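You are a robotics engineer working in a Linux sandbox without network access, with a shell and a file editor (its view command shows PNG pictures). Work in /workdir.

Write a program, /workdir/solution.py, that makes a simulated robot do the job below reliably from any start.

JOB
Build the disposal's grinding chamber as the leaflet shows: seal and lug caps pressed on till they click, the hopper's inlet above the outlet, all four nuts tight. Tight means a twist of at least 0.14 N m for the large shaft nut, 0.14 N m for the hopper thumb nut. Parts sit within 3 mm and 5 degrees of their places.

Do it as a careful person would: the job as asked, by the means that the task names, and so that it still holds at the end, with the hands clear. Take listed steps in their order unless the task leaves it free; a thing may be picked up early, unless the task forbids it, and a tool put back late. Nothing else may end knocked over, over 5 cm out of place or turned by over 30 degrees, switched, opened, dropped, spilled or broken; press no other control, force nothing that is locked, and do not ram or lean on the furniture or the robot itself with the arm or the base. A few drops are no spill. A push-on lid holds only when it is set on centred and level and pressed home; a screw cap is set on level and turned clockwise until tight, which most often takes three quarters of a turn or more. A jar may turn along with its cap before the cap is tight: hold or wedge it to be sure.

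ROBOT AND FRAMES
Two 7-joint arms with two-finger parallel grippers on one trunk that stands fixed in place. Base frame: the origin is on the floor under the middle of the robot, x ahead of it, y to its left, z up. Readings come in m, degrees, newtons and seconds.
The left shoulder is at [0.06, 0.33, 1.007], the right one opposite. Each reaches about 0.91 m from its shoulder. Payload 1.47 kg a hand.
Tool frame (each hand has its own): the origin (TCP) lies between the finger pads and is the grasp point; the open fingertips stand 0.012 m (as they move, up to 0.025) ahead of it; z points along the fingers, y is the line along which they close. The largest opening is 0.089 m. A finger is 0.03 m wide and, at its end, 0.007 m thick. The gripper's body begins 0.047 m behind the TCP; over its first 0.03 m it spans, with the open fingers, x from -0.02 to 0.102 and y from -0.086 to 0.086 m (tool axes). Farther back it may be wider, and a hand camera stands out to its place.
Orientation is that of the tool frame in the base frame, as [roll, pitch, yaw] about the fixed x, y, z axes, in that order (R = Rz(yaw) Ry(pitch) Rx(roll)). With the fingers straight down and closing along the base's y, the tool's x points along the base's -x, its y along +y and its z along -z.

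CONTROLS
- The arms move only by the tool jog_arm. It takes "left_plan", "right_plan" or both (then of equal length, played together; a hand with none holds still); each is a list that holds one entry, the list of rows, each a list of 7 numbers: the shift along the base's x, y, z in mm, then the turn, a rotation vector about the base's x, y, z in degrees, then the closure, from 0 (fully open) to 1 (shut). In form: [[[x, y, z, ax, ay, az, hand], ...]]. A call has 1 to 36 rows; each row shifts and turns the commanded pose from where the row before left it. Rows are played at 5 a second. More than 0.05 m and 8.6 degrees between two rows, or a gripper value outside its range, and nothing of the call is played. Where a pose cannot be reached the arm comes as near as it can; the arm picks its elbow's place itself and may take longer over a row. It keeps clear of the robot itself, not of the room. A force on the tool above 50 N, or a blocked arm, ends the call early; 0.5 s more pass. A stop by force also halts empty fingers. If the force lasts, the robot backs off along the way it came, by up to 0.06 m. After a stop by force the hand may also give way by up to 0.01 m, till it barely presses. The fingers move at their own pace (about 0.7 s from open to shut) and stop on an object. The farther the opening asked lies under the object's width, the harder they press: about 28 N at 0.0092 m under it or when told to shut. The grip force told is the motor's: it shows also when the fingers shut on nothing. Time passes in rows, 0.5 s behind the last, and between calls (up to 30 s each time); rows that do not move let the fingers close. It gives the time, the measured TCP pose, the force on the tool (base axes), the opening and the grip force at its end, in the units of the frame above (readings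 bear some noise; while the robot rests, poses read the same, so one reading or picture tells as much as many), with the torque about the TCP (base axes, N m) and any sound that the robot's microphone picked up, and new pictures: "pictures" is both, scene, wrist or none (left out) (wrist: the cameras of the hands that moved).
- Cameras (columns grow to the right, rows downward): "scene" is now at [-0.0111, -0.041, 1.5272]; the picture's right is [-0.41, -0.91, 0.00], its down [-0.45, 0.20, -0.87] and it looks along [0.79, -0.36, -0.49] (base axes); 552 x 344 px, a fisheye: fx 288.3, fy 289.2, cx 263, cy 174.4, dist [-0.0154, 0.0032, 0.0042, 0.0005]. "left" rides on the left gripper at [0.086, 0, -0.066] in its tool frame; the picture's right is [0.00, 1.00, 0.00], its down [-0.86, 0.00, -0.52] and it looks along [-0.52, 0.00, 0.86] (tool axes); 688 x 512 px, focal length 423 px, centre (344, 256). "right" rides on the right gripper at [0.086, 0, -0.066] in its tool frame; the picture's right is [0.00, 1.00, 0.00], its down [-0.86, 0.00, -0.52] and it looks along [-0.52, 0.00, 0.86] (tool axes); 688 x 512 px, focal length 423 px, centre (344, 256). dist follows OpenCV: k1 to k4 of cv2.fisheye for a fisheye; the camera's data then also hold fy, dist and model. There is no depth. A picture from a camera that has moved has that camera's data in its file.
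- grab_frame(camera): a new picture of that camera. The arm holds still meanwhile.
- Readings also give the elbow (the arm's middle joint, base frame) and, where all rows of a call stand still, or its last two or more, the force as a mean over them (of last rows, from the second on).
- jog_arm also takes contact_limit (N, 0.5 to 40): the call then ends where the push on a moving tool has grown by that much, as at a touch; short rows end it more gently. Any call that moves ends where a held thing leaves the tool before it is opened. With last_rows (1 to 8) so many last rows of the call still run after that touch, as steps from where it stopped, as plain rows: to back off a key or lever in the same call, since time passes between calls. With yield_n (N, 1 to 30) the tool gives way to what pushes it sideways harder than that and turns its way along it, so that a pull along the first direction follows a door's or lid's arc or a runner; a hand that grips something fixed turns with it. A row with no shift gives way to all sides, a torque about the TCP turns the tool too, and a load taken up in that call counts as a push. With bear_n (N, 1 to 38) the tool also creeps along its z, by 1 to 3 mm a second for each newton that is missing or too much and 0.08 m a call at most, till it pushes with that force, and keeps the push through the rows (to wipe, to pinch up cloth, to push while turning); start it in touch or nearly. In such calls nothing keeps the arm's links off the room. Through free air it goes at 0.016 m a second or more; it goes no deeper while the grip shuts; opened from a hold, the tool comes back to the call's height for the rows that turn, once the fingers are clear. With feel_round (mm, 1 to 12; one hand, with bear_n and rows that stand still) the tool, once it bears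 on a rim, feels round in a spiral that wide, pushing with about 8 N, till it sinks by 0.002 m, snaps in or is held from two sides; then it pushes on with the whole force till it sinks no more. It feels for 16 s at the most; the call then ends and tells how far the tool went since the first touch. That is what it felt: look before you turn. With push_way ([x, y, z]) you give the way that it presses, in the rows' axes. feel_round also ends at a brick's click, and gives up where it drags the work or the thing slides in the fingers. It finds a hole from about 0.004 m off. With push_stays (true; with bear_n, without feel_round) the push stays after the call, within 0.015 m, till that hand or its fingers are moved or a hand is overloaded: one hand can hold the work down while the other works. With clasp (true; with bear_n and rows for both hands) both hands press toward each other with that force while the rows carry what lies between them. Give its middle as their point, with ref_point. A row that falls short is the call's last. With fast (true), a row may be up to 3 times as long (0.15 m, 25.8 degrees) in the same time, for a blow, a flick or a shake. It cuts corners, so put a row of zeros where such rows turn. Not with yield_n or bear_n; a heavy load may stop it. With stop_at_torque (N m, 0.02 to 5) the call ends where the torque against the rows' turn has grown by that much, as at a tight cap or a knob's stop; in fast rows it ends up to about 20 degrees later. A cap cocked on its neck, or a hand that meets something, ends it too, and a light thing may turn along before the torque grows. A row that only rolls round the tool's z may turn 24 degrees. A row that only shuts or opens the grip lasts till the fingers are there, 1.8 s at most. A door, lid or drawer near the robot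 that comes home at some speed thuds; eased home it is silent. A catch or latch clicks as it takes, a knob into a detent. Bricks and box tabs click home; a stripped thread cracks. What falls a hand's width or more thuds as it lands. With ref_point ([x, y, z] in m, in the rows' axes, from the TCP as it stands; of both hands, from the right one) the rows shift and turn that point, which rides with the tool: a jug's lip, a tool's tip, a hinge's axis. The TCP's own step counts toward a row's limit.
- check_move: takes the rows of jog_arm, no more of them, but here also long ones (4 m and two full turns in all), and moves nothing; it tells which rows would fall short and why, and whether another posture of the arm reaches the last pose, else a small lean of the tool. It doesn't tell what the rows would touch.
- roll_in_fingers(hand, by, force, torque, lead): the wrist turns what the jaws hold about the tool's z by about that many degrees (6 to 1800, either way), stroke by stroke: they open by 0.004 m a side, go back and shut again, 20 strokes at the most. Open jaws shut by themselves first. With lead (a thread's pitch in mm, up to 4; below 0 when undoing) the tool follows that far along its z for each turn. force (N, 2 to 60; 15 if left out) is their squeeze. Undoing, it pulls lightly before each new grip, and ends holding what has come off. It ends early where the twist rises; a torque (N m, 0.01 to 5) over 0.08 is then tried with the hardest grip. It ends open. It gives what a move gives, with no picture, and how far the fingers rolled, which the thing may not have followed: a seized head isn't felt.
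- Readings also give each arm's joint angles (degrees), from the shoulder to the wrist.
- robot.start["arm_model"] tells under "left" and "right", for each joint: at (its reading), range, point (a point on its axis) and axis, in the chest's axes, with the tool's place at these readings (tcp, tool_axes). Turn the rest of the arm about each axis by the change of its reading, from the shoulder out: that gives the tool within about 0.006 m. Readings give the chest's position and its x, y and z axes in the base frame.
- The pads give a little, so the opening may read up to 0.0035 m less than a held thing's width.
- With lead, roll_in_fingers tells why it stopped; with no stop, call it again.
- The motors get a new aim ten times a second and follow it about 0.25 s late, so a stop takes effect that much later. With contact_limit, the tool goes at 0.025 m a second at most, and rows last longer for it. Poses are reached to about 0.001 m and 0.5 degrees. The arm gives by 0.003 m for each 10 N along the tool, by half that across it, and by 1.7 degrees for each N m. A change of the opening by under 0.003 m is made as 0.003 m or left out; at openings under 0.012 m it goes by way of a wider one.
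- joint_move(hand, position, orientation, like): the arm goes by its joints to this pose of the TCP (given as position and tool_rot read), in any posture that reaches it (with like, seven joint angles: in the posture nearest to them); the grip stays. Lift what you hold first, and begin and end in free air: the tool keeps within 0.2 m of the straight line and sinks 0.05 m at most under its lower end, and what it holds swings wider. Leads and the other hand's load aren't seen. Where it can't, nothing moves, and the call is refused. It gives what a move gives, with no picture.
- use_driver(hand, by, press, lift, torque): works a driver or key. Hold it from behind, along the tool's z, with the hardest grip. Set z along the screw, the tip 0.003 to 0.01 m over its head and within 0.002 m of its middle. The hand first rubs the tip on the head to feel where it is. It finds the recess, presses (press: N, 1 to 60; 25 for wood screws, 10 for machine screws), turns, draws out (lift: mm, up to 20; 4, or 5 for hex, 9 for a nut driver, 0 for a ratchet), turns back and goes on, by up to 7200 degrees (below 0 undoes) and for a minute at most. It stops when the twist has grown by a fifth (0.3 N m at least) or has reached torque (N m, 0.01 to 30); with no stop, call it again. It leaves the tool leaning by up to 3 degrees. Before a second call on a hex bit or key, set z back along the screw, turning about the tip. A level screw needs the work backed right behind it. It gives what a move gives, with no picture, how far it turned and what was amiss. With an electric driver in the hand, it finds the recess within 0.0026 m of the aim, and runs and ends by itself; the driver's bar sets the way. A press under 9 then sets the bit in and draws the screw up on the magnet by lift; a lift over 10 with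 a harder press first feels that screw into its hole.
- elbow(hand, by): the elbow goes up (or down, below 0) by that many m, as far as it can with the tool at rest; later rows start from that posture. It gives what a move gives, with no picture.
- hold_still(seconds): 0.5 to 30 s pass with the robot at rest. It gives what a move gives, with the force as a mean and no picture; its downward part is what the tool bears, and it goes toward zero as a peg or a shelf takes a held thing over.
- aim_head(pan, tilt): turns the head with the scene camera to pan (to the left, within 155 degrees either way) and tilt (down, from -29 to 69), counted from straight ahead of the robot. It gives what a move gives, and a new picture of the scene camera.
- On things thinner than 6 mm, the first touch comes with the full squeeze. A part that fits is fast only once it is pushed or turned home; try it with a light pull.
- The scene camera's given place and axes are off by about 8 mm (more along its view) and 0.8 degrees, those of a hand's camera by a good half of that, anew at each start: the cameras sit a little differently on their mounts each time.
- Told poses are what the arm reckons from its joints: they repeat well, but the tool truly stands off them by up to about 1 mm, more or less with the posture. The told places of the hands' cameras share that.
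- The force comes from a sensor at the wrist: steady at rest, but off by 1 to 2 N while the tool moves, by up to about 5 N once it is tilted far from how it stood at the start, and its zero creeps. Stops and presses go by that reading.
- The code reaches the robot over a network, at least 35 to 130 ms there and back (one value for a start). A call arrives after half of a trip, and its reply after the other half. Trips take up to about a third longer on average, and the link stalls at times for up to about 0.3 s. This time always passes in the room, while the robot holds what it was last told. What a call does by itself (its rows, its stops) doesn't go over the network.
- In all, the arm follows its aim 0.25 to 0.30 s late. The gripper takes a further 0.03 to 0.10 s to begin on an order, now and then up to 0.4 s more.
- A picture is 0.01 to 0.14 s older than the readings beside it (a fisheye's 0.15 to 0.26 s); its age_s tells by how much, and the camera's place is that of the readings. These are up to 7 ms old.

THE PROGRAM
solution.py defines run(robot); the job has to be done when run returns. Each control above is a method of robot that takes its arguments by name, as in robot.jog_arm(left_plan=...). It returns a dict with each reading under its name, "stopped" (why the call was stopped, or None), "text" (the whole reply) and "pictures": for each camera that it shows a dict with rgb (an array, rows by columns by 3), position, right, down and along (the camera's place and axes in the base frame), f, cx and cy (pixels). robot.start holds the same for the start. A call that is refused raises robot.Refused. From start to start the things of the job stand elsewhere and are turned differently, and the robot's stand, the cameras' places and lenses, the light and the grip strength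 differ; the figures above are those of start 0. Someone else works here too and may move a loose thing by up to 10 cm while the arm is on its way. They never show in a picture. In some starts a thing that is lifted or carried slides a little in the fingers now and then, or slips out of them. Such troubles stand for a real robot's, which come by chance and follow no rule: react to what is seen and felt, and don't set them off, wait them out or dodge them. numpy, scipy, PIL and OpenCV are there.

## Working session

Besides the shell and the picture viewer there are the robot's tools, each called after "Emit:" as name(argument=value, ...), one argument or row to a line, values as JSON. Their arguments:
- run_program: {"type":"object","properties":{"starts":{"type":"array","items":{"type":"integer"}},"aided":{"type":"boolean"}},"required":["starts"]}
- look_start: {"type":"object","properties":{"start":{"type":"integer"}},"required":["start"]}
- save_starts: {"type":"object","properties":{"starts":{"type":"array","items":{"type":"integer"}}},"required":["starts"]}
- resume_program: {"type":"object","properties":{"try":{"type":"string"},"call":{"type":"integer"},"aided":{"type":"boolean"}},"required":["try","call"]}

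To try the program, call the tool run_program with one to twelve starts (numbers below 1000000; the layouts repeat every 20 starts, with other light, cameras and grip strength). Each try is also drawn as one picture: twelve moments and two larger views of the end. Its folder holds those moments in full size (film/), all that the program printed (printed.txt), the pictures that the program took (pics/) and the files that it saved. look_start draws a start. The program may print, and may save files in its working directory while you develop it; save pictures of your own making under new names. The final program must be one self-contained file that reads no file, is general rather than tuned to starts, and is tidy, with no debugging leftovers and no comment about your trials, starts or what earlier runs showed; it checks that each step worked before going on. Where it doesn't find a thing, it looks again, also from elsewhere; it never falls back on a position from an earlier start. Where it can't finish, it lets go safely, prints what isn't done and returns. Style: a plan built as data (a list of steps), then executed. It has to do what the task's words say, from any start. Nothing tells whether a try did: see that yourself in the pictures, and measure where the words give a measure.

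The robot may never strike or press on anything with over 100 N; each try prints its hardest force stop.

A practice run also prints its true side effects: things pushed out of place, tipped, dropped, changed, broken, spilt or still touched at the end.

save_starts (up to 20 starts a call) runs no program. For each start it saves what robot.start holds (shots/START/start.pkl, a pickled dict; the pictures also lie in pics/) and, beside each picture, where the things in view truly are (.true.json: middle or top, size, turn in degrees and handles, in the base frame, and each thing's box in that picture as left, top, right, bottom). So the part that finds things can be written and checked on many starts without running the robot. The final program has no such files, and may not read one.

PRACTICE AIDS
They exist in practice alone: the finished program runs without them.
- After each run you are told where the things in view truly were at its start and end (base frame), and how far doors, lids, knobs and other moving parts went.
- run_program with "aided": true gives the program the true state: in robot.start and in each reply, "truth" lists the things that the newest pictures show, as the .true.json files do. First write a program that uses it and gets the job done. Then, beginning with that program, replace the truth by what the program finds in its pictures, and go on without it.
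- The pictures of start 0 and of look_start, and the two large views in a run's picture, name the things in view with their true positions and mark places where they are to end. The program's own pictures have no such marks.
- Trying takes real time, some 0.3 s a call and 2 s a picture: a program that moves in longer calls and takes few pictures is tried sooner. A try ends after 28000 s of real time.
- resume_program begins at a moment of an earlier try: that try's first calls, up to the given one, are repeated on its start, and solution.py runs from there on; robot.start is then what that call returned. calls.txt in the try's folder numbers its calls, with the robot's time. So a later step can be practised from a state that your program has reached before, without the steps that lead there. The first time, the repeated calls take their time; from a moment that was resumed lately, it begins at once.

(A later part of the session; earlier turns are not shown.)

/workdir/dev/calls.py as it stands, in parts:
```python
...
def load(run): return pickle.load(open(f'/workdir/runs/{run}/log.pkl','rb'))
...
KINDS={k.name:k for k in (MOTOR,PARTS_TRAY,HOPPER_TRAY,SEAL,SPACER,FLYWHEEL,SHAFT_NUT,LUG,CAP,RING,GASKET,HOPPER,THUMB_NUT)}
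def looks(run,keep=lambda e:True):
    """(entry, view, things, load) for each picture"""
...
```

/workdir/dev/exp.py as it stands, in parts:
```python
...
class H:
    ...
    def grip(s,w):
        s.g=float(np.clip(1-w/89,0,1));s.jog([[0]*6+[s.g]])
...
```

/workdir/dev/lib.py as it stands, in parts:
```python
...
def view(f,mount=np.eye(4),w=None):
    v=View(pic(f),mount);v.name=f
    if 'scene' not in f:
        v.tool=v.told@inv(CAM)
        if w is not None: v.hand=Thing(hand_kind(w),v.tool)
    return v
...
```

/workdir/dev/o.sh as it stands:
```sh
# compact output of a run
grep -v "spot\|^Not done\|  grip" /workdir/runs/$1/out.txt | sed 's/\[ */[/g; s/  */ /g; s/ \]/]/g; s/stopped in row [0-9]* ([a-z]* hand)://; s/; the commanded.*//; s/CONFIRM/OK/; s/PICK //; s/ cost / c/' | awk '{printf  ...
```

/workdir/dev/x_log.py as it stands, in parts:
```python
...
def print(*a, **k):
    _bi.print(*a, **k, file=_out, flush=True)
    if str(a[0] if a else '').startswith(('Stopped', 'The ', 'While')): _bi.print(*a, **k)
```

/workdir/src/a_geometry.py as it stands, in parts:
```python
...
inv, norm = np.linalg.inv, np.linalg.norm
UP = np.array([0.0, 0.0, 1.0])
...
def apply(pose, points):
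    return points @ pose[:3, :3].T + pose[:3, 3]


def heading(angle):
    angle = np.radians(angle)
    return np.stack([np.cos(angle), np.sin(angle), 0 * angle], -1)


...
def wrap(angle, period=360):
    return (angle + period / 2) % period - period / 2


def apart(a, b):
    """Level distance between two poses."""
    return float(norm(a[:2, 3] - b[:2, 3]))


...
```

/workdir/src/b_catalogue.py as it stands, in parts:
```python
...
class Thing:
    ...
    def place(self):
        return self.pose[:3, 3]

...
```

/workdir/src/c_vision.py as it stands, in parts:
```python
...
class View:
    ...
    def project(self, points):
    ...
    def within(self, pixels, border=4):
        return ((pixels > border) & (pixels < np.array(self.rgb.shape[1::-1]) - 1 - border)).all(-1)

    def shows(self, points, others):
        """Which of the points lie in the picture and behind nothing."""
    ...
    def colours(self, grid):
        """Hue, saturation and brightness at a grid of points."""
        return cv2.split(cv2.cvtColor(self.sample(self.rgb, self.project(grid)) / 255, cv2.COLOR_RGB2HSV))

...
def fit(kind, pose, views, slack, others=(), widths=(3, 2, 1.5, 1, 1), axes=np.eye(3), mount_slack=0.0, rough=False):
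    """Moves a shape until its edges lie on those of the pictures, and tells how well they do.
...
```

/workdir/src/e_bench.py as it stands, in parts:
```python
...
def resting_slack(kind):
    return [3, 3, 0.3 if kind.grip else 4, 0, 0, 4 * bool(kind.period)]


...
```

View /tmp/m.png

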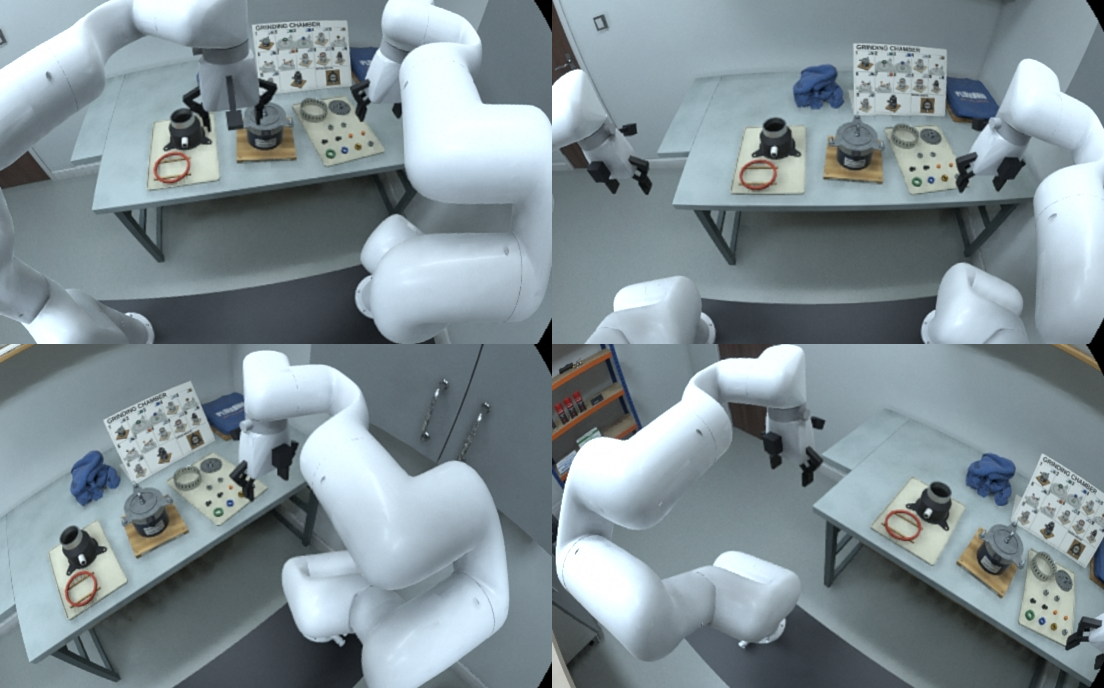

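Emit:
save_starts(
  starts=[60,61,62,63,64,65,66,67,68,69,70,71,72,73,74,75,76,77,78,79],
)

```text
shots/60: start.pkl, pics/000_scene.true.json, pics/000_right.true.json, pics/000_left.true.json
shots/61: start.pkl, pics/000_scene.true.json, pics/000_right.true.json, pics/000_left.true.json
shots/62: start.pkl, pics/000_scene.true.json, pics/000_right.true.json, pics/000_left.true.json
shots/63: start.pkl, pics/000_scene.true.json, pics/000_right.true.json, pics/000_left.true.json
shots/64: start.pkl, pics/000_scene.true.json, pics/000_right.true.json, pics/000_left.true.json
shots/65: start.pkl, pics/000_scene.true.json, pics/000_right.true.json, pics/000_left.true.json
shots/66: start.pkl, pics/000_scene.true.json, pics/000_right.true.json, pics/000_left.true.json
shots/67: start.pkl, pics/000_scene.true.json, pics/000_right.true.json, pics/000_left.true.json
shots/68: start.pkl, pics/000_scene.true.json, pics/000_right.true.json, pics/000_left.true.json
shots/69: start.pkl, pics/000_scene.true.json, pics/000_right.true.json, pics/000_left.true.json
shots/70: start.pkl, pics/000_scene.true.json, pics/000_right.true.json, pics/000_left.true.json
shots/71: start.pkl, pics/000_scene.true.json, pics/000_right.true.json, pics/000_left.true.json
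shots/72: start.pkl, pics/000_scene.true.json, pics/000_right.true.json, pics/000_left.true.json
shots/73: start.pkl, pics/000_scene.true.json, pics/000_right.true.json, pics/000_left.true.json
shots/74: start.pkl, pics/000_scene.true.json, pics/000_right.true.json, pics/000_left.true.json
shots/75: start.pkl, pics/000_scene.true.json, pics/000_right.true.json, pics/000_left.true.json
shots/76: start.pkl, pics/000_scene.true.json, pics/000_right.true.json, pics/000_left.true.json
shots/77: start.pkl, pics/000_scene.true.json, pics/000_right.true.json, pics/000_left.true.json
shots/78: start.pkl, pics/000_scene.true.json, pics/000_right.true.json, pics/000_left.true.json
shots/79: start.pkl, pics/000_scene.true.json, pics/000_right.true.json, pics/000_left.true.json
```

Emit:
save_starts(
  starts=[80,81,82,83,84,85,86,87,88,89,90,91,92,93,94,95,96,97,98,99],
)

```text
shots/80: start.pkl, pics/000_scene.true.json, pics/000_right.true.json, pics/000_left.true.json
shots/81: start.pkl, pics/000_scene.true.json, pics/000_right.true.json, pics/000_left.true.json
shots/82: start.pkl, pics/000_scene.true.json, pics/000_right.true.json, pics/000_left.true.json
shots/83: start.pkl, pics/000_scene.true.json, pics/000_right.true.json, pics/000_left.true.json
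shots/84: start.pkl, pics/000_scene.true.json, pics/000_right.true.json, pics/000_left.true.json
shots/85: start.pkl, pics/000_scene.true.json, pics/000_right.true.json, pics/000_left.true.json
shots/86: start.pkl, pics/000_scene.true.json, pics/000_right.true.json, pics/000_left.true.json
shots/87: start.pkl, pics/000_scene.true.json, pics/000_right.true.json, pics/000_left.true.json
shots/88: start.pkl, pics/000_scene.true.json, pics/000_right.true.json, pics/000_left.true.json
shots/89: start.pkl, pics/000_scene.true.json, pics/000_right.true.json, pics/000_left.true.json
shots/90: start.pkl, pics/000_scene.true.json, pics/000_right.true.json, pics/000_left.true.json
shots/91: start.pkl, pics/000_scene.true.json, pics/000_right.true.json, pics/000_left.true.json
shots/92: start.pkl, pics/000_scene.true.json, pics/000_right.true.json, pics/000_left.true.json
shots/93: start.pkl, pics/000_scene.true.json, pics/000_right.true.json, pics/000_left.true.json
shots/94: start.pkl, pics/000_scene.true.json, pics/000_right.true.json, pics/000_left.true.json
shots/95: start.pkl, pics/000_scene.true.json, pics/000_right.true.json, pics/000_left.true.json
shots/96: start.pkl, pics/000_scene.true.json, pics/000_right.true.json, pics/000_left.true.json
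shots/97: start.pkl, pics/000_scene.true.json, pics/000_right.true.json, pics/000_left.true.json
shots/98: start.pkl, pics/000_scene.true.json, pics/000_right.true.json, pics/000_left.true.json
shots/99: start.pkl, pics/000_scene.true.json, pics/000_right.true.json, pics/000_left.true.json
```

```bash
cd /workdir/dev && head -c 600 ../shots/60/pics/000_scene.true.json; echo; cat > t6.py <<'E'
from lib import *
grid = np.stack(np.meshgrid(np.arange(150, 1100, 5.0), np.arange(-900, 900, 5.0), [740.], indexing="ij"), -1)[:, :, 0]
def wb(rgb):
    return rgb/ (g:=np.median((rgb+5)/(rgb+5).mean(2,keepdims=True),(0,1))).astype(np.float32),g
rows=[]
for n in [*range(20),*range(60,100)]:
    f=f'/workdir/shots/{n}/pics/000_scene.png';v=view(f);v.rgb,g=wb(v.rgb)
    J=json.load(open(f.replace('.png','.true.json')));J=J if isinstance(J,list) else J.get('things',J)
    m=[t for t in J if 'motor' in t['name']]
    c=1000*np.array([m[0][k] for k in m[0] if k in('middle','top')][0]) if m else np.zeros(3)
    hue,sat,val=v.colours(grid)
    wood=(abs(hue-32)<14)&(sat>.33)&(val>.12)&v.within(v.project(grid))&(norm(grid[...,:2],axis=2)<1050)
    wood=cv2.morphologyEx(wood.astype(np.float32),cv2.MORPH_OPEN,np.ones((3,3)))
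    share=cv2.GaussianBlur(cv2.blur(wood,(41,41),borderType=cv2.BORDER_CONSTANT),(0,0),3)
    p=grid.reshape(-1,3)[share.argmax()];near=norm(grid[...,:2]-c[:2],axis=2)<130;k=near&(sat>.25)&(abs(hue-32)<25)
    gs=[wb(view(f.replace('scene',s)).rgb)[1] for s in('left','right')]
    print(n,g.round(2),gs[0].round(2),gs[1].round(2),'hue',np.median(hue[k]).round(),'sat',np.median(sat[k]).round(2),'share %.2f other %.2f'%(share.max(),share[norm(grid[...,:2]-c[:2],axis=2)>220].max()),(p-c)[:2].round())
E
python3 t6.py 2>&1 | cut -c1-130
```

```text
{"time_s": 0.0, "things": [{"name": "compact disposal motor", "centre": [0.667, -0.132, 0.825], "size": [0.2, 0.203, 0.171], "yaw": -97.0, "tilt": 0, "foot_top_z": [0.74, 0.911], "box": [281, 100, 346, 176]}, {"name": "shaft spacer", "centre": [0.564, -0.398, 0.749], "size": [0.026, 0.025, 0.01], "yaw": -83.0, "tilt": 0, "foot_top_z": [0.744, 0.754], "box": [385, 171, 393, 179]}, {"name": "flywheel", "centre": [0.791, -0.464, 0.754], "size": [0.094, 0.094, 0.02], "yaw": -83.0, "tilt": 0, "foot_top_z": [0.744, 0.764], "box": [380, 123, 401, 141]}, {"name": "swivel lug", "centre": [0.615, -0.339
Traceback (most recent call last):
  File "/workdir/dev/t6.py", line 10, in <module>
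    c=1000*np.array([m[0][k] for k in m[0] if k in('middle','top')][0]) if m else np.zeros(3)
                    ~~~~~~~~~~~~~~~~~~~~~~~~~~~~~~~~~~~~~~~~~~~~~~~^^^
IndexError: list index out of range
```

```bash
cd /workdir/dev && sed -i "s/in('middle','top')/in('centre',)/" t6.py && python3 t6.py 2>&1 | cut -c1-130 | sed 's/  */ /g'
```

```text
0 [1.01 1.01 0.98] [0.99 1.03 0.98] [1.03 1.02 0.95] hue 32.0 sat 0.47 share 0.40 other 0.07 [-27. -13.]
1 [1.05 1. 0.96] [1.01 1.01 0.98] [1.05 1.01 0.95] hue 32.0 sat 0.46 share 0.36 other 0.11 [-12. -7.]
2 [1.03 1.01 0.96] [1. 1.02 0.97] [1.08 1.02 0.91] hue 32.0 sat 0.48 share 0.42 other 0.05 [-3. 9.]
3 [0.99 1. 1. ] [0.96 1.02 1.02] [0.99 1.01 0.99] hue 32.0 sat 0.47 share 0.41 other 0.05 [-9. 13.]
4 [1.01 1.01 0.98] [1. 1.02 0.98] [1.05 1.01 0.94] hue 31.0 sat 0.46 share 0.45 other 0.07 [-13. 16.]
5 [1. 1. 1.] [1.04 1. 0.96] [1.04 1. 0.96] hue 31.0 sat 0.47 share 0.44 other 0.05 [2. 7.]
6 [1.02 1.01 0.97] [0.97 1.03 1. ] [1.05 1.01 0.95] hue 32.0 sat 0.45 share 0.32 other 0.04 [ 6. 22.]
7 [1.03 0.99 0.98] [1.02 1.02 0.97] [1.03 1.02 0.96] hue 33.0 sat 0.47 share 0.42 other 0.07 [-32. -5.]
8 [1.07 0.98 0.95] [1.04 1. 0.96] [1.06 1. 0.94] hue 32.0 sat 0.46 share 0.37 other 0.12 [-14. 16.]
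9 [1.07 1.01 0.92] [1.06 1.02 0.93] [1.05 1.02 0.93] hue 31.0 sat 0.47 share 0.45 other 0.14 [-8. -3.]
10 [1.01 1.01 0.98] [1. 1.02 0.98] [1.03 1.02 0.95] hue 32.0 sat 0.47 share 0.42 other 0.07 [-38. -9.]
11 [1.02 1. 0.98] [1.06 0.99 0.95] [1.09 1. 0.91] hue 32.0 sat 0.47 share 0.40 other 0.07 [-33. 9.]
12 [1.01 1.01 0.98] [1.03 1.01 0.96] [1.01 1.01 0.99] hue 32.0 sat 0.46 share 0.43 other 0.20 [-107. -2.]
13 [1.01 1.01 0.98] [1.02 1.03 0.94] [0.99 1.02 0.99] hue 31.0 sat 0.48 share 0.42 other 0.09 [-35. 15.]
14 [1.07 0.99 0.94] [1.15 0.99 0.86] [1.07 1.01 0.92] hue 32.0 sat 0.47 share 0.44 other 0.08 [-26. -22.]
15 [1.01 1. 1. ] [1.02 1.01 0.98] [1. 1.01 0.99] hue 32.0 sat 0.48 share 0.44 other 0.06 [-12. -15.]
16 [1.06 1.01 0.93] [1. 1.03 0.97] [1.04 1.02 0.93] hue 32.0 sat 0.46 share 0.42 other 0.13 [-33. 6.]
17 [1.03 1.01 0.96] [1.02 1.02 0.95] [1.07 1.02 0.92] hue 32.0 sat 0.47 share 0.46 other 0.08 [ -8. -11.]
18 [1.04 1.01 0.95] [1.05 1.02 0.93] [1.07 1.02 0.92] hue 32.0 sat 0.47 share 0.44 other 0.06 [-11. -13.]
19 [1. 1.02 0.98] [1.04 1.01 0.95] [1.05 1.01 0.94] hue 32.0 sat 0.47 share 0.43 other 0.06 [-13. -11.]
60 [1.1 1. 0.91] [1.09 1. 0.91] [1.09 1.01 0.9 ] hue 32.0 sat 0.48 share 0.43 other 0.05 [-27. 7.]
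61 [1.04 1.02 0.94] [1.12 1.01 0.87] [1.09 1.02 0.89] hue 31.0 sat 0.45 share 0.38 other 0.10 [-12. -2.]
62 [1.09 1.01 0.9 ] [1.08 1.02 0.91] [1.05 1.01 0.94] hue 31.0 sat 0.48 share 0.42 other 0.08 [-23. 24.]
63 [1.06 0.99 0.94] [1.02 1.01 0.97] [1.03 1.01 0.96] hue 32.0 sat 0.47 share 0.41 other 0.05 [-29. -2.]
64 [0.99 1.01 1. ] [0.98 1.03 0.99] [1.02 1.02 0.97] hue 32.0 sat 0.46 share 0.44 other 0.09 [-18. 7.]
65 [1.01 1.02 0.97] [0.97 1.04 1. ] [1.04 1.02 0.94] hue 33.0 sat 0.48 share 0.44 other 0.08 [-23. -18.]
66 [1.04 1. 0.96] [1.03 1.01 0.96] [1.02 1.02 0.96] hue 33.0 sat 0.45 share 0.29 other 0.03 [ 6. 47.]
67 [1. 1.01 0.99] [1.04 1.01 0.96] [1. 1.02 0.98] hue 33.0 sat 0.46 share 0.42 other 0.05 [-22. 0.]
68 [1.06 1. 0.95] [1.04 1.01 0.96] [1.03 1.03 0.95] hue 31.0 sat 0.46 share 0.37 other 0.09 [ -9. -14.]
69 [1.09 1. 0.91] [1.08 1.02 0.9 ] [1.07 1.01 0.92] hue 32.0 sat 0.47 share 0.44 other 0.10 [-28. 3.]
70 [1.02 1. 0.99] [1.03 1.01 0.97] [0.98 1.02 1. ] hue 32.0 sat 0.47 share 0.41 other 0.06 [-38. 6.]
71 [0.99 1. 1. ] [1. 1.01 0.98] [1.02 1. 0.98] hue 32.0 sat 0.45 share 0.41 other 0.05 [-18. -6.]
72 [1.04 1. 0.96] [1.05 1.02 0.93] [1.08 1.01 0.92] hue 32.0 sat 0.47 share 0.45 other 0.15 [-7. 3.]
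73 [1.01 1.01 0.99] [0.99 1.02 0.99] [1. 1.02 0.98] hue 33.0 sat 0.46 share 0.44 other 0.09 [-10. -5.]
74 [1. 1.01 0.99] [1.03 1.01 0.96] [1.02 1. 0.98] hue 32.0 sat 0.47 share 0.45 other 0.07 [-31. 3.]
75 [1.08 0.99 0.93] [1.04 1.01 0.95] [1.04 1.01 0.94] hue 31.0 sat 0.49 share 0.42 other 0.05 [-17. 0.]
76 [1.04 0.99 0.98] [1.01 1. 0.99] [1.04 1. 0.97] hue 31.0 sat 0.46 share 0.42 other 0.12 [-28. -14.]
77 [1.04 1.02 0.94] [1.08 1.01 0.91] [1.05 1.03 0.92] hue 31.0 sat 0.47 share 0.44 other 0.07 [-23. -1.]
78 [1. 0.99 1.01] [1.05 1. 0.95] [1.03 1.01 0.97] hue 31.0 sat 0.46 share 0.39 other 0.05 [-26. 2.]
79 [1.06 1. 0.94] [1.04 1.01 0.94] [1. 1.03 0.97] hue 31.0 sat 0.48 share 0.44 other 0.05 [-8. -1.]
80 [1.03 1.02 0.95] [1.03 1.03 0.94] [1.02 1.03 0.95] hue 32.0 sat 0.47 share 0.43 other 0.04 [-17. 2.]
81 [0.88 1.03 1.09] [1.03 1.01 0.97] [0.98 1.02 1. ] hue 32.0 sat 0.45 share 0.34 other 0.08 [-27. 3.]
82 [1.09 0.98 0.92] [1.01 1.01 0.97] [0.99 1.02 1. ] hue 31.0 sat 0.47 share 0.44 other 0.05 [-28. -1.]
83 [1.01 1. 0.99] [1.01 1.01 0.98] [1. 1.02 0.98] hue 32.0 sat 0.48 share 0.41 other 0.05 [-29. 8.]
84 [1.02 1.01 0.98] [1.03 1.01 0.96] [1.05 1.01 0.95] hue 32.0 sat 0.46 share 0.44 other 0.12 [-68. -4.]
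85 [1.01 1. 0.99] [0.99 1.02 1. ] [1.03 1.01 0.96] hue 32.0 sat 0.47 share 0.43 other 0.05 [-23. 2.]
86 [0.97 0.99 1.04] [0.99 1. 1.01] [0.97 1. 1.04] hue 31.0 sat 0.44 share 0.39 other 0.06 [-24. -8.]
87 [1. 1.01 1. ] [0.99 1.01 1. ] [1. 1.02 0.98] hue 32.0 sat 0.47 share 0.41 other 0.06 [-22. -5.]
88 [1.08 1.01 0.92] [1.05 1.01 0.94] [1.02 1.02 0.96] hue 32.0 sat 0.48 share 0.37 other 0.14 [-4. -4.]
89 [1.05 1.01 0.94] [1.02 1.02 0.96] [1.04 1.03 0.93] hue 32.0 sat 0.47 share 0.43 other 0.14 [-28. -13.]
90 [1.03 0.99 0.98] [0.97 1.01 1.02] [1.01 1.01 0.98] hue 32.0 sat 0.46 share 0.40 other 0.07 [-28. 21.]
91 [0.98 1.01 1.01] [1.03 1.02 0.96] [1.01 1.01 0.98] hue 32.0 sat 0.45 share 0.39 other 0.06 [ -8. -11.]
92 [1.02 1.01 0.97] [1.07 1.01 0.92] [1.11 1. 0.89] hue 32.0 sat 0.47 share 0.43 other 0.09 [-17. 13.]
93 [1.05 1.01 0.93] [1.03 1.01 0.96] [1.04 1.02 0.95] hue 32.0 sat 0.47 share 0.41 other 0.18 [-60. -15.]
94 [1.04 1.01 0.95] [1.01 1. 0.99] [1.04 1.01 0.95] hue 32.0 sat 0.46 share 0.45 other 0.05 [-21. -12.]
95 [1.05 1. 0.95] [1.05 1.01 0.95] [1.06 1.01 0.93] hue 31.0 sat 0.48 share 0.46 other 0.08 [ 3. 15.]
96 [1.08 0.99 0.93] [1.06 1.01 0.94] [1.05 1.01 0.95] hue 32.0 sat 0.46 share 0.42 other 0.12 [-18. 1.]
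97 [1.11 0.98 0.91] [1.04 1. 0.96] [1.04 1.01 0.95] hue 32.0 sat 0.48 share 0.42 other 0.12 [ -3. -21.]
98 [1.01 1.01 0.98] [1.04 1.01 0.95] [1.03 1.01 0.96] hue 32.0 sat 0.47 share 0.41 other 0.07 [-21. 22.]
99 [1.02 1.01 0.97] [1.07 1.01 0.92] [1.04 1.03 0.93] hue 32.0 sat 0.46 share 0.44 other 0.06 [-18. -11.]
```

```bash
cd /workdir/dev && cat > t7.py <<'E'
from calls import *
import collections
def wb(rgb):
    return rgb/ np.median(((rgb+5)/(rgb+5).mean(2,keepdims=True))[::4,::4],(0,1)).astype(np.float32)
S=collections.defaultdict(list)
def stat(t,v,pose):
    inner, outer, height = t.kind.face
    face = np.linspace(inner, outer, 6)[:, None, None] * heading(np.arange(0, 360, 15.0)) + height * UP
    hue, sat, val = v.colours(apply(pose, face))
    if t.kind.hue is None: return np.mean(sat>.33),np.median(sat),0
    least=0.4 if t.kind.hue<60 else .2
    return np.mean((sat>least)&(abs(wrap(hue-t.kind.hue))<30)),np.median(sat),np.median(wrap(hue-t.kind.hue))
for r in sorted(glob.glob('/workdir/runs/02[345]_*/log.pkl')):
    run=r.split('/')[-2];L=load(run)
    St=[e for e in L if e['name']=='step' and e['step']==3]
    if not St: continue
    T0=[Thing(KINDS[n],p) for n,p,_,_ in St[0]['saved']['things']]
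    for e,v,T,ld in looks(run,lambda e:e['state']['where'][-2:]==['survey','overlook'] or e['state']['where'][-1]=='pick' and not any(x[2] for x in e['state']['things'])):
        pick=e['state']['where'][-1]=='pick'
        TT=[min([t for t in T if t.kind.grip],key=lambda t:abs(apart(t.pose,v.tool)-t.kind.grip.offset))] if pick else [t for t in T0 if t.kind.grip and v.shows(t.place[None]+t.shape.high*UP,[o for o in T0 if o is not t])[0]]
        raw=v.rgb;bal=wb(raw)
        for t in TT:
            f=fit(t.kind,t.pose,[v],resting_slack(t.kind),[])
            if f.score<.6: continue
            v.rgb=raw;a=stat(t,v,f.pose);v.rgb=bal;S[t.kind.name].append((*a,*stat(t,v,f.pose)))
for k,x in S.items():
    x=np.array(x);print(k,len(x));print('   ',*[np.percentile(x[:,i],[0,2,50,98,100]).round(2) for i in range(3)]);print('   ',*[np.percentile(x[:,i],[0,2,50,98,100]).round(2) for i in range(3,6)])
E
timeout 570 python3 t7.py | sed 's/  */ /g'
```

```text
grind ring 79
 [0. 0. 0. 0.03 0.07] [0. 0. 0.07 0.16 0.18] [0. 0. 0. 0. 0.]
 [0. 0. 0. 0. 0.] [0.01 0.02 0.03 0.19 0.21] [0. 0. 0. 0. 0.]
shaft seal 105
 [0.28 0.33 0.56 0.72 0.8 ] [0.15 0.15 0.26 0.51 0.53] [-56.58 -50.08 -8.89 11.03 12.78]
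 [0.35 0.38 0.65 0.72 0.73] [0.12 0.13 0.25 0.54 0.55] [ 1.89 3.54 8.62 18.74 19.11]
shaft spacer 109
 [1. 1. 1. 1. 1.] [0.54 0.55 0.61 0.72 0.79] [-1.07 -0.61 1.55 2.89 4.22]
 [1. 1. 1. 1. 1.] [0.58 0.6 0.65 0.79 0.82] [-0.08 1.27 3.17 4.46 4.86]
shaft nut 102
 [0.93 0.97 1. 1. 1. ] [0.6 0.62 0.67 0.78 0.79] [-7.02 -6.33 -3.46 -1.13 -0.85]
 [0.93 0.95 1. 1. 1. ] [0.57 0.58 0.64 0.71 0.72] [-3.84 -3.72 -3.04 0.4 1. ]
lug cap 206
 [1. 1. 1. 1. 1.] [0.51 0.53 0.74 0.83 0.85] [-4.33 -3.06 0.62 2.24 2.78]
 [0.92 1. 1. 1. 1. ] [0.42 0.46 0.72 0.79 0.81] [-7.55 -6. 0.67 1.85 2.25]
swivel lug 207
 [0. 0. 0. 0. 0.] [0.02 0.02 0.05 0.14 0.16] [0. 0. 0. 0. 0.]
 [0. 0. 0. 0. 0.] [0.02 0.04 0.07 0.23 0.23] [0. 0. 0. 0. 0.]
thumb nut 264
 [0. 0. 0. 0. 0.01] [0. 0.01 0.06 0.15 0.16] [0. 0. 0. 0. 0.]
 [0. 0. 0. 0. 0.] [0.01 0.02 0.04 0.2 0.21] [0. 0. 0. 0. 0.]
flywheel 88
 [0. 0. 0. 0.02 0.04] [0. 0. 0.08 0.18 0.18] [0. 0. 0. 0. 0.]
 [0. 0. 0. 0. 0.01] [0.01 0.01 0.03 0.1 0.14] [0. 0. 0. 0. 0.]
body gasket 91
 [0.72 0.74 1. 1. 1. ] [0.6 0.6 0.65 0.73 0.74] [-0.65 0.19 1.52 3.29 4.03]
 [0.69 0.7 1. 1. 1. ] [0.55 0.56 0.63 0.65 0.66] [-2.91 -2.39 0.33 0.98 1.16]
hopper 162
 [0. 0. 0. 0. 0.] [0. 0.01 0.03 0.15 0.17] [0. 0. 0. 0. 0.]
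 [0. 0. 0. 0. 0.] [0.01 0.02 0.03 0.15 0.17] [0. 0. 0. 0. 0.]
```

```bash
cd /workdir/dev && sh o.sh 025_start53 900 | tail -9; for n in 42 52 57 48 51 54 56; do echo "== $n"; sh o.sh 025_start$n 900 | grep -B1 "While" | cut -c1-520; done
```

```text
While fitting a flywheel: there is no room to put the flywheel down.
While fitting a flywheel: there is no room to put the flywheel down.
While fitting a flywheel: there is no room to put the flywheel down.
While fitting a flywheel: there is no room to put the flywheel down.
While fitting a flywheel: there is no room to put the flywheel down.
While fitting a flywheel: there is no room to put the flywheel down.
Stopped while fitting a flywheel: it went wrong too often.
The hands are not clear: there is no room to put the flywheel down.

== 42
#13@356 grind ring right c4.1 lean 0 az -15 614.9; firm [0. 0. 0.] 0.7 0.8; firm [0.8 0.9 0.] 1.1 0.74; firm [0.9 1.5 0.] 0.6 0.56
While fitting a grind ring: the grind ring has slid in the fingers.
== 52
#11@326 lug cap right c0.8 lean 0 az -30 586.9; firm [0. 0. 0.] 0.1 0.9; firm [0.1 0. -0.] 0.1 0.88; firm [-0. 0.1 -0.] 0.1 0.78; track flywheel [0.1 -0. 0.1] 0.1 0.85; down [0. -0.2 3.4] 1; press 0 False -0.7 2; press 5 False -0.9 2; press 10 False -1.2 2
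While fitting a lug cap: it does not click.; track flywheel [-0.7 0.3 0.2] -1.2 0.81; OK [0.1 0.1 5.3] 0.0 0.57; track flywheel [0.3 -0.3 -0.1] 0.5 0.9; press 0 False 5.5 2; press 5 True 1.4 1; track flywheel [-0.1 0.1 -0.1] -0.6 0.91; OK [0.1 -0.4 0.4] 0.0 0.87
--
#13@411 grind ring right c4.7 lean 0 az -60 742.3; firm [0. 0. 0.] 0.2 0.76; firm [0.6 0.5 -0.] 0.7 0.56; firm [1.1 0.9 -0.] 0.4 0.64
While fitting a grind ring: the grind ring has slid in the fingers.
== 57
#5@133 shaft spacer right c0.1 lean 0 az -15 241.5
While fitting a shaft spacer: the shaft spacer is no longer where it was.
--
#13@376 grind ring right c10.1 lean 5 az -45 646.9; firm [0. 0. 0.] 0.4 0.85; firm [0.2 0.3 0.] 0.3 0.93; firm [0.5 0.9 0.1] 0.1 0.49
While fitting a grind ring: the grind ring has slid in the fingers.
--
hopper left c15.5 lean 5 az 103 847.8
While fitting a hopper: the hopper is no longer where it was.; track motor [0.2 1.4 0.4] -0.2 0.89
hopper left c15.5 lean 5 az 103 912.7
While fitting a hopper: the hopper is no longer where it was.; track motor [0.5 1.4 0.5] -0.2 0.9
hopper left c15.5 lean 5 az 103 979.0
While fitting a hopper: the hopper is no longer where it was.; track motor [0.2 1.7 0.6] -0.1 0.89
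hopper left c15.5 lean 5 az 103 1045.4
While fitting a hopper: the hopper is no longer where it was.; track motor [0.3 1.5 0.6] -0.1 0.9
hopper left c15.5 lean 5 az 103 1111.8
While fitting a hopper: the hopper is no longer where it was.; track motor [0.3 1.6 0.7] -0.2 0.89
hopper left c15.5 lean 5 az 103 1174.3
While fitting a hopper: the hopper is no longer where it was.; track motor [0.2 1.5 0.3] -0.2 0.88
hopper left c15.5 lean 5 az 103 1238.6
While fitting a hopper: the hopper is no longer where it was.; track motor [0.4 1.2 0.8] -0.2 0.9
hopper left c15.5 lean 5 az 103 1301.1
While fitting a hopper: the hopper is no longer where it was.
== 48
== 51
== 54
hopper left c12.7 lean 5 az 54 709.6; firm [0. 0. 0.] 0.1 0.82; firm [0.4 0.1 0.] 0.0 0.84; firm [0.6 -1.3 0.1] 0.1 0.78
While fitting a hopper: the hopper has slid in the fingers.; track motor [1.1 2.5 0.3] 0.1 0.85
--
thumb nut right c4.7 lean 0 az -15 848.6
While fitting a thumb nut: the thumb nut is no longer where it was.; track motor [-0.3 0.3 0.7] -0.1 0.8
thumb nut right c5.3 lean 0 az 30 919.9
While fitting a thumb nut: the thumb nut is no longer where it was.; track motor [-0.9 0.6 0.4] -0.0 0.77
== 56
```

```bash
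cd /workdir/dev && cat tr.py; for n in 42 44 47 48 51 52 54 55 56 57; do echo -n "$n: "; grep -o "\[[-0-9.]* M[^}]*}[^s]*stroke [0-9]*\|askew.*" ../runs/025_start$n/out.txt | sed 's/  */ /g;s/ stroke /s/' | tr '\n' ' '; echo; done
```

```text
from calls import *
NAMES={'compact disposal motor':MOTOR,'shaft spacer':SPACER,'flywheel':FLYWHEEL,'swivel lug':LUG,'grind ring':RING,'body gasket':GASKET,'hopper':HOPPER,'shaft seal':SEAL,'large shaft nut':SHAFT_NUT,'lug cap':CAP,'hopper thumb nut':THUMB_NUT}
if __name__=='__main__':
  L=load(sys.argv[1])
  for e in L:
    if 'state' not in e: continue
    s=e['state'];ld=[x for x in s['things'] if x[2]]
    if not ld: continue
    n,P=ld[0][:2];tr=e['reply'].get('truth')
    if isinstance(tr,dict): tr=[t for v in tr.values() for t in v]
    c=[t for t in tr or [] if NAMES.get(t['name']) is KINDS[n]]
    if not c: print(e['n'],n,'no truth');continue
    t=min(c,key=lambda t:norm(1000*np.array(t['centre'])-P[:3,3]))
    ax=spin(yaw_of(s['tool'])*UP)
    print(e['n'],n,s['where'][-2],((1000*np.array(t['centre'])-P[:3,3])@ax).round(1),(1000*np.array(t['foot_top_z'])-P[2,3]).round(1),t.get('yaw'),round(yaw_of(P)),t['size'],round(s['opening'],1))
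42: [1.3 M-0.12 F1]{21 }s114 askew [0.4 0. 1.5] [0.2 M-0.08 F2]{5 2 14 19 24 }s68 [0.8 M-0.03 F1]{13 16 14 22 }s72 [0.4 M-0.02 F1]{17 19 23 }s68 
44: [1.5 M-0.09 F2]{22 }s114 askew [-1.2 -1.9 0.1] 
47: [1.5 M-0.10 F1]{8 11 16 17 20 }s114 askew [-0.4 1.4 0.4] 
48: [1.2 M-0.15 F1]{22 }s114 askew [-1.5 0.2 -1.1] [0.0 M-0.01 F1]{15 20 }s68 [0.3 M-0.13 F1]{12 14 18 20 16 12 11 7 -1 10 16 21 }s72 [-0.0 M-0.02 F1]{16 24 }s44 
51: [0.7 M-0.22 F0]{23 }s114 askew [1.3 1.7 1.4] [0.3 M-0.11 F1]{7 1 12 14 18 22 }s68 [1.0 M-0.07 F1]{1 8 15 17 18 23 }s72 [0.2 M-0.03 F1]{7 10 13 17 22 }s48 
52: [0.7 M-0.21 F2]{21 }s114 askew [-5.8 -5.2 -6.7] askew [-2.5 -1.4 -3.7] askew [ 0.6 1.7 -1. ] [0.4 M-0.06 F1]{8 6 4 16 16 20 }s68 [0.1 M-0.01 F1]{5 8 13 13 15 22 }s24 [0.6 M0.04 F2]{14 21 }s72 
54: [1.2 M-0.05 F1]{23 }s114 askew [-0.9 -0.7 2.4] askew [-1.2 -0.7 -0.2] [0.4 M-0.09 F2]{2 10 14 11 17 17 17 23 }s72 [0.7 M0.00 F2]{9 6 -1 12 15 13 27 }s68 [0.2 M0.03 F2]{13 17 25 }s72 
55: [1.4 M-0.03 F1]{21 }s114 askew [-2.2 -0. 0.3] askew [-0.5 1.8 -2.4] askew [-1.4 1.1 -0.7] 
56: [1.7 M-0.21 F1]{24 }s114 askew [ 0.6 0.1 -0.3] [0.3 M0.00 F1]{19 24 }s68 [0.6 M0.01 F1]{23 }s72 [0.4 M0.00 F0]{16 22 }s68 
57: [1.8 M-0.15 F1]{0 15 18 20 }s114 askew [ 0.5 1.4 -0.6] 
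```

```bash
cd /workdir/dev && sh o.sh 025_start53 600 | sed -n 7,11p; for n in 42 52 57; do python3 tr.py 025_start$n | grep "grind ring" | sed 's/  */ /g'; done; python3 tr.py 025_start53 | grep flywheel| sed 's/  */ /g';python3 tr.py 025_start54 | grep hopper| sed 's/  */ /g'; python3 calls.py 025_start52 340 362 | sed 's/  */ /g' | cut -c1-220
```

```text
#5@133 shaft spacer right c0.0 lean 0 az -15 243.2; firm [0. 0. 0.] 0.3 0.7; firm [-0.4 0.1 -0.] 0.1 0.66; firm [-0.2 -0.1 0.] 0.1 0.59; track motor [0. 0. 0.1] 0.0 0.81; down [-0.2 0.2 26.8] 0; again [-0.1 0.2 26.9] 0; FELT [-1.2 -0.7 -0.2] [0. 0.3 0.2]; track motor [-0.1 0.2 0.] -0.0 0.74; OK [-0.1 -0.4 0.1] -0.0 0.83
#6@165 flywheel right c21.6 lean 15 az 1 284.8; firm [0. 0. 0.] 0.3 0.9
While fitting a flywheel:  the held thing left the tool
flywheel right c21.5 lean 15 az 1 333.4; firm [0. 0. 0.] 0.4 0.91; firm [0.4 -0.3 0.1] 0.3 0.91; firm [-0.2 0.1 -0.] 0.5 0.33
While fitting a flywheel: the flywheel has slid in the fingers.
370 grind ring fetch [ 0.4 -0.3 18.5] [ 0.5 36.5] -84.0 -150 [0.108, 0.108, 0.036] 5.9
373 grind ring fetch [ 0.7 0.2 17.3] [-1.7 36.3] -84.0 -150 [0.108, 0.108, 0.036] 5.9
378 grind ring put_on [-0.5 0.2 17.6] [-1.4 35.6] -24.0 -90 [0.108, 0.108, 0.036] 5.9
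407 grind ring fetch [ 0.7 -0. 18.7] [ 0.7 36.7] -84.0 -135 [0.108, 0.108, 0.036] 5.9
410 grind ring fetch [ 0.4 -0.2 17.9] [-1.1 36.9] -84.0 -135 [0.108, 0.108, 0.036] 5.9
415 grind ring put_on [ 0.5 0.3 18.1] [-0.9 36.1] -39.0 -90 [0.108, 0.108, 0.036] 5.9
425 grind ring fetch [ 0.6 -0.2 16.1] [-1.9 34.1] -92.0 -75 [0.108, 0.108, 0.036] 6.1
428 grind ring fetch [ 0.2 -0. 15.4] [-2.6 34.4] -92.0 -75 [0.108, 0.108, 0.036] 6.1
433 grind ring put_on [-0.7 0.3 16. ] [-3. 34.] -30.0 -13 [0.108, 0.108, 0.036] 6.1
462 grind ring fetch [-0.2 -0. 16.8] [-1.2 34.8] -61.0 -30 [0.108, 0.108, 0.036] 6.1
465 grind ring fetch [-0.5 0.2 15.8] [-3.2 34.8] -62.0 -30 [0.108, 0.108, 0.036] 6.1
470 grind ring put_on [-1. 0.3 16.3] [-2.7 35.3] -45.0 -13 [0.108, 0.108, 0.036] 6.1
390 grind ring fetch [ 0.4 -0.8 18.2] [ 0.2 36.2] -88.0 90 [0.108, 0.108, 0.036] 5.9
393 grind ring fetch [ 0.5 0.3 18.4] [-0.6 36.4] -88.0 90 [0.108, 0.108, 0.036] 5.9
398 grind ring put_on [-0. -0.1 15.6] [-4.4 34.6] -92.0 87 [0.108, 0.108, 0.036] 5.5
427 grind ring fetch [ 0.1 1.1 17.4] [-0.6 35.4] -61.0 30 [0.108, 0.108, 0.036] 5.9
430 grind ring fetch [-0.4 -0.1 17.6] [-1.4 35.6] -61.0 30 [0.108, 0.108, 0.036] 5.9
435 grind ring put_on [-0.6 -0.9 17.3] [-0.7 35.3] -4.0 88 [0.108, 0.108, 0.036] 5.9
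180 flywheel fetch [-0.4 0.4 10. ] [-0. 20.] -88.0 92 [0.094, 0.094, 0.02] 28.1
205 flywheel fetch [ 1. 0.3 10. ] [-0. 20.] -88.0 92 [0.094, 0.094, 0.02] 28.1
208 flywheel fetch [-0. 0.1 9.9] [-0.1 19.9] -88.0 92 [0.094, 0.094, 0.02] 28.1
213 flywheel put_on [-0.1 -0.2 4.4] [-5.6 15.4] -165.0 15 [0.094, 0.094, 0.02] 28.1
448 hopper fetch [ 5.4 -6.8 51.3] [ -0.7 104.3] -81.0 -81 [0.183, 0.188, 0.105] 82.1
451 hopper fetch [ 6. -5.6 51.3] [ -0.7 104.3] -81.0 -81 [0.183, 0.188, 0.105] 82.1
456 hopper put_on [ 5.8 -5.6 51.8] [ -1.2 104.8] -180.0 -180 [0.183, 0.188, 0.105] 82.1
491 hopper fetch [ 6.5 -5.5 51.2] [ -0.8 104.2] -120.0 -120 [0.183, 0.188, 0.105] 84.7
494 hopper fetch [ 6.8 -4.3 51.3] [ -0.7 104.3] -120.0 -120 [0.183, 0.188, 0.105] 84.7
499 hopper put_on [ 7.3 -4.7 51.8] [ -1.2 104.8] -179.0 -180 [0.183, 0.188, 0.105] 84.7
342 610 jog_a r 4 [ 0. 0. 40. 0. 0. 0.] -> [ 654.6 -436.8 811.4] az-30 w14.7 F [ 1. -0.7 -0.3] M0.04 
345 613 jog_a r 8 [ 0. 0. 174.7 0. 0. 0. ] -> [ 654.1 -437.3 985.5] az-30 w14.7 F [ 1.2 -0.8 -0.4] M0.04 
346 615 joint r -> [673.9 -97.7 985.9] az-18 w14.7 F [ 1.2 -0.5 0.3] M0.04 
347 616 jog_a r 3 [ 0.8 -1.7 -50.2 -0.2 -0.2 0.2] -> [ 675.7 -101. 936.4] az-17 w14.7 F [ 1.1 -0.4 0.1] M0.03 
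350 620 jog_a r 2 [-0.8 2.1 -5.3 0.3 0.1 -0.1] -> [674.4 -98.8 930.2] az-17 w14.7 F [ 1.3 -0.6 0. ] M0.04 
351 622 jog_a r 7 [ 0.6 -0.5 -10.9 -0.2 0.2 -0.1] {'contact_limit': 4.0} -> [675.2 -99.6 925.7] az-18 w14.7 F [ 1. -0.3 0.8] M0.04 stopped in row 7 (right hand): the force on the tool changed by as much as was asked; the
352 625 jog_a r 27 [ 0. 0. -40. 0. 0. 0.] {'contact_limit': 16} -> [678.1 -99.9 919.7] az-18 w14.7 F [ 0.4 -0.8 1.8] M0.04 stopped in row 15 (right hand): the force on the tool changed by as much as was asked; the comman
353 627 jog_a r 3 [-2.9 0.3 6. -0.2 0.9 0.1] -> [ 675.7 -100.1 923.7] az-18 w14.7 F [ 1.3 -0.3 -0.2] M0.03 
354 630 jog_a r 26 [ -0.5 0.5 -38. -0.2 -0.2 0.1] {'contact_limit': 21} -> [675.5 -99.4 919.5] az-18 w14.7 F [1. 0.4 2.1] M0.04 stopped in row 17 (right hand): the force on the tool changed by as much as was asked; the c
355 632 jog_a r 3 [-0.3 -0.2 6.2 -0. 0.3 -0.1] -> [ 674.9 -100.4 924.2] az-18 w14.7 F [ 1.1 -0.4 -0.5] M0.03 
356 636 jog_a r 26 [ 0.3 0.8 -38.5 0. -0.2 -0.1] {'contact_limit': 26} -> [675.9 -99.7 919.2] az-18 w14.7 F [ 1.3 -0.3 1.6] M0.03 stopped in row 19 (right hand): the force on the tool changed by as much as was asked; the
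357 638 jog_a r 3 [-0.7 0.1 6.5 -0.2 0.4 -0.2] -> [ 674.4 -100.6 924.5] az-18 w14.7 F [ 1.1 -0.2 -0.4] M0.02 
359 640 jog_a r 1 [0. 0. 0. 0. 0. 0.] -> [ 674.6 -100.7 924.6] az-18 w22.4 F [ 1.1 -0.2 -0.3] M0.03 
360 644 jog_a r 15 [ 0. 0. 59.7 0. 0. 0. ] {'contact_limit': 9} -> [ 674.2 -100.2 984.7] az-18 w22.4 F [ 0.5 -0.5 -0.4] M0.03 
361 645 joint r -> [ 598.5 -107.3 1095.9] az23 w22.4 F [ 0.4 -0.2 -0.1] M0.08 
```

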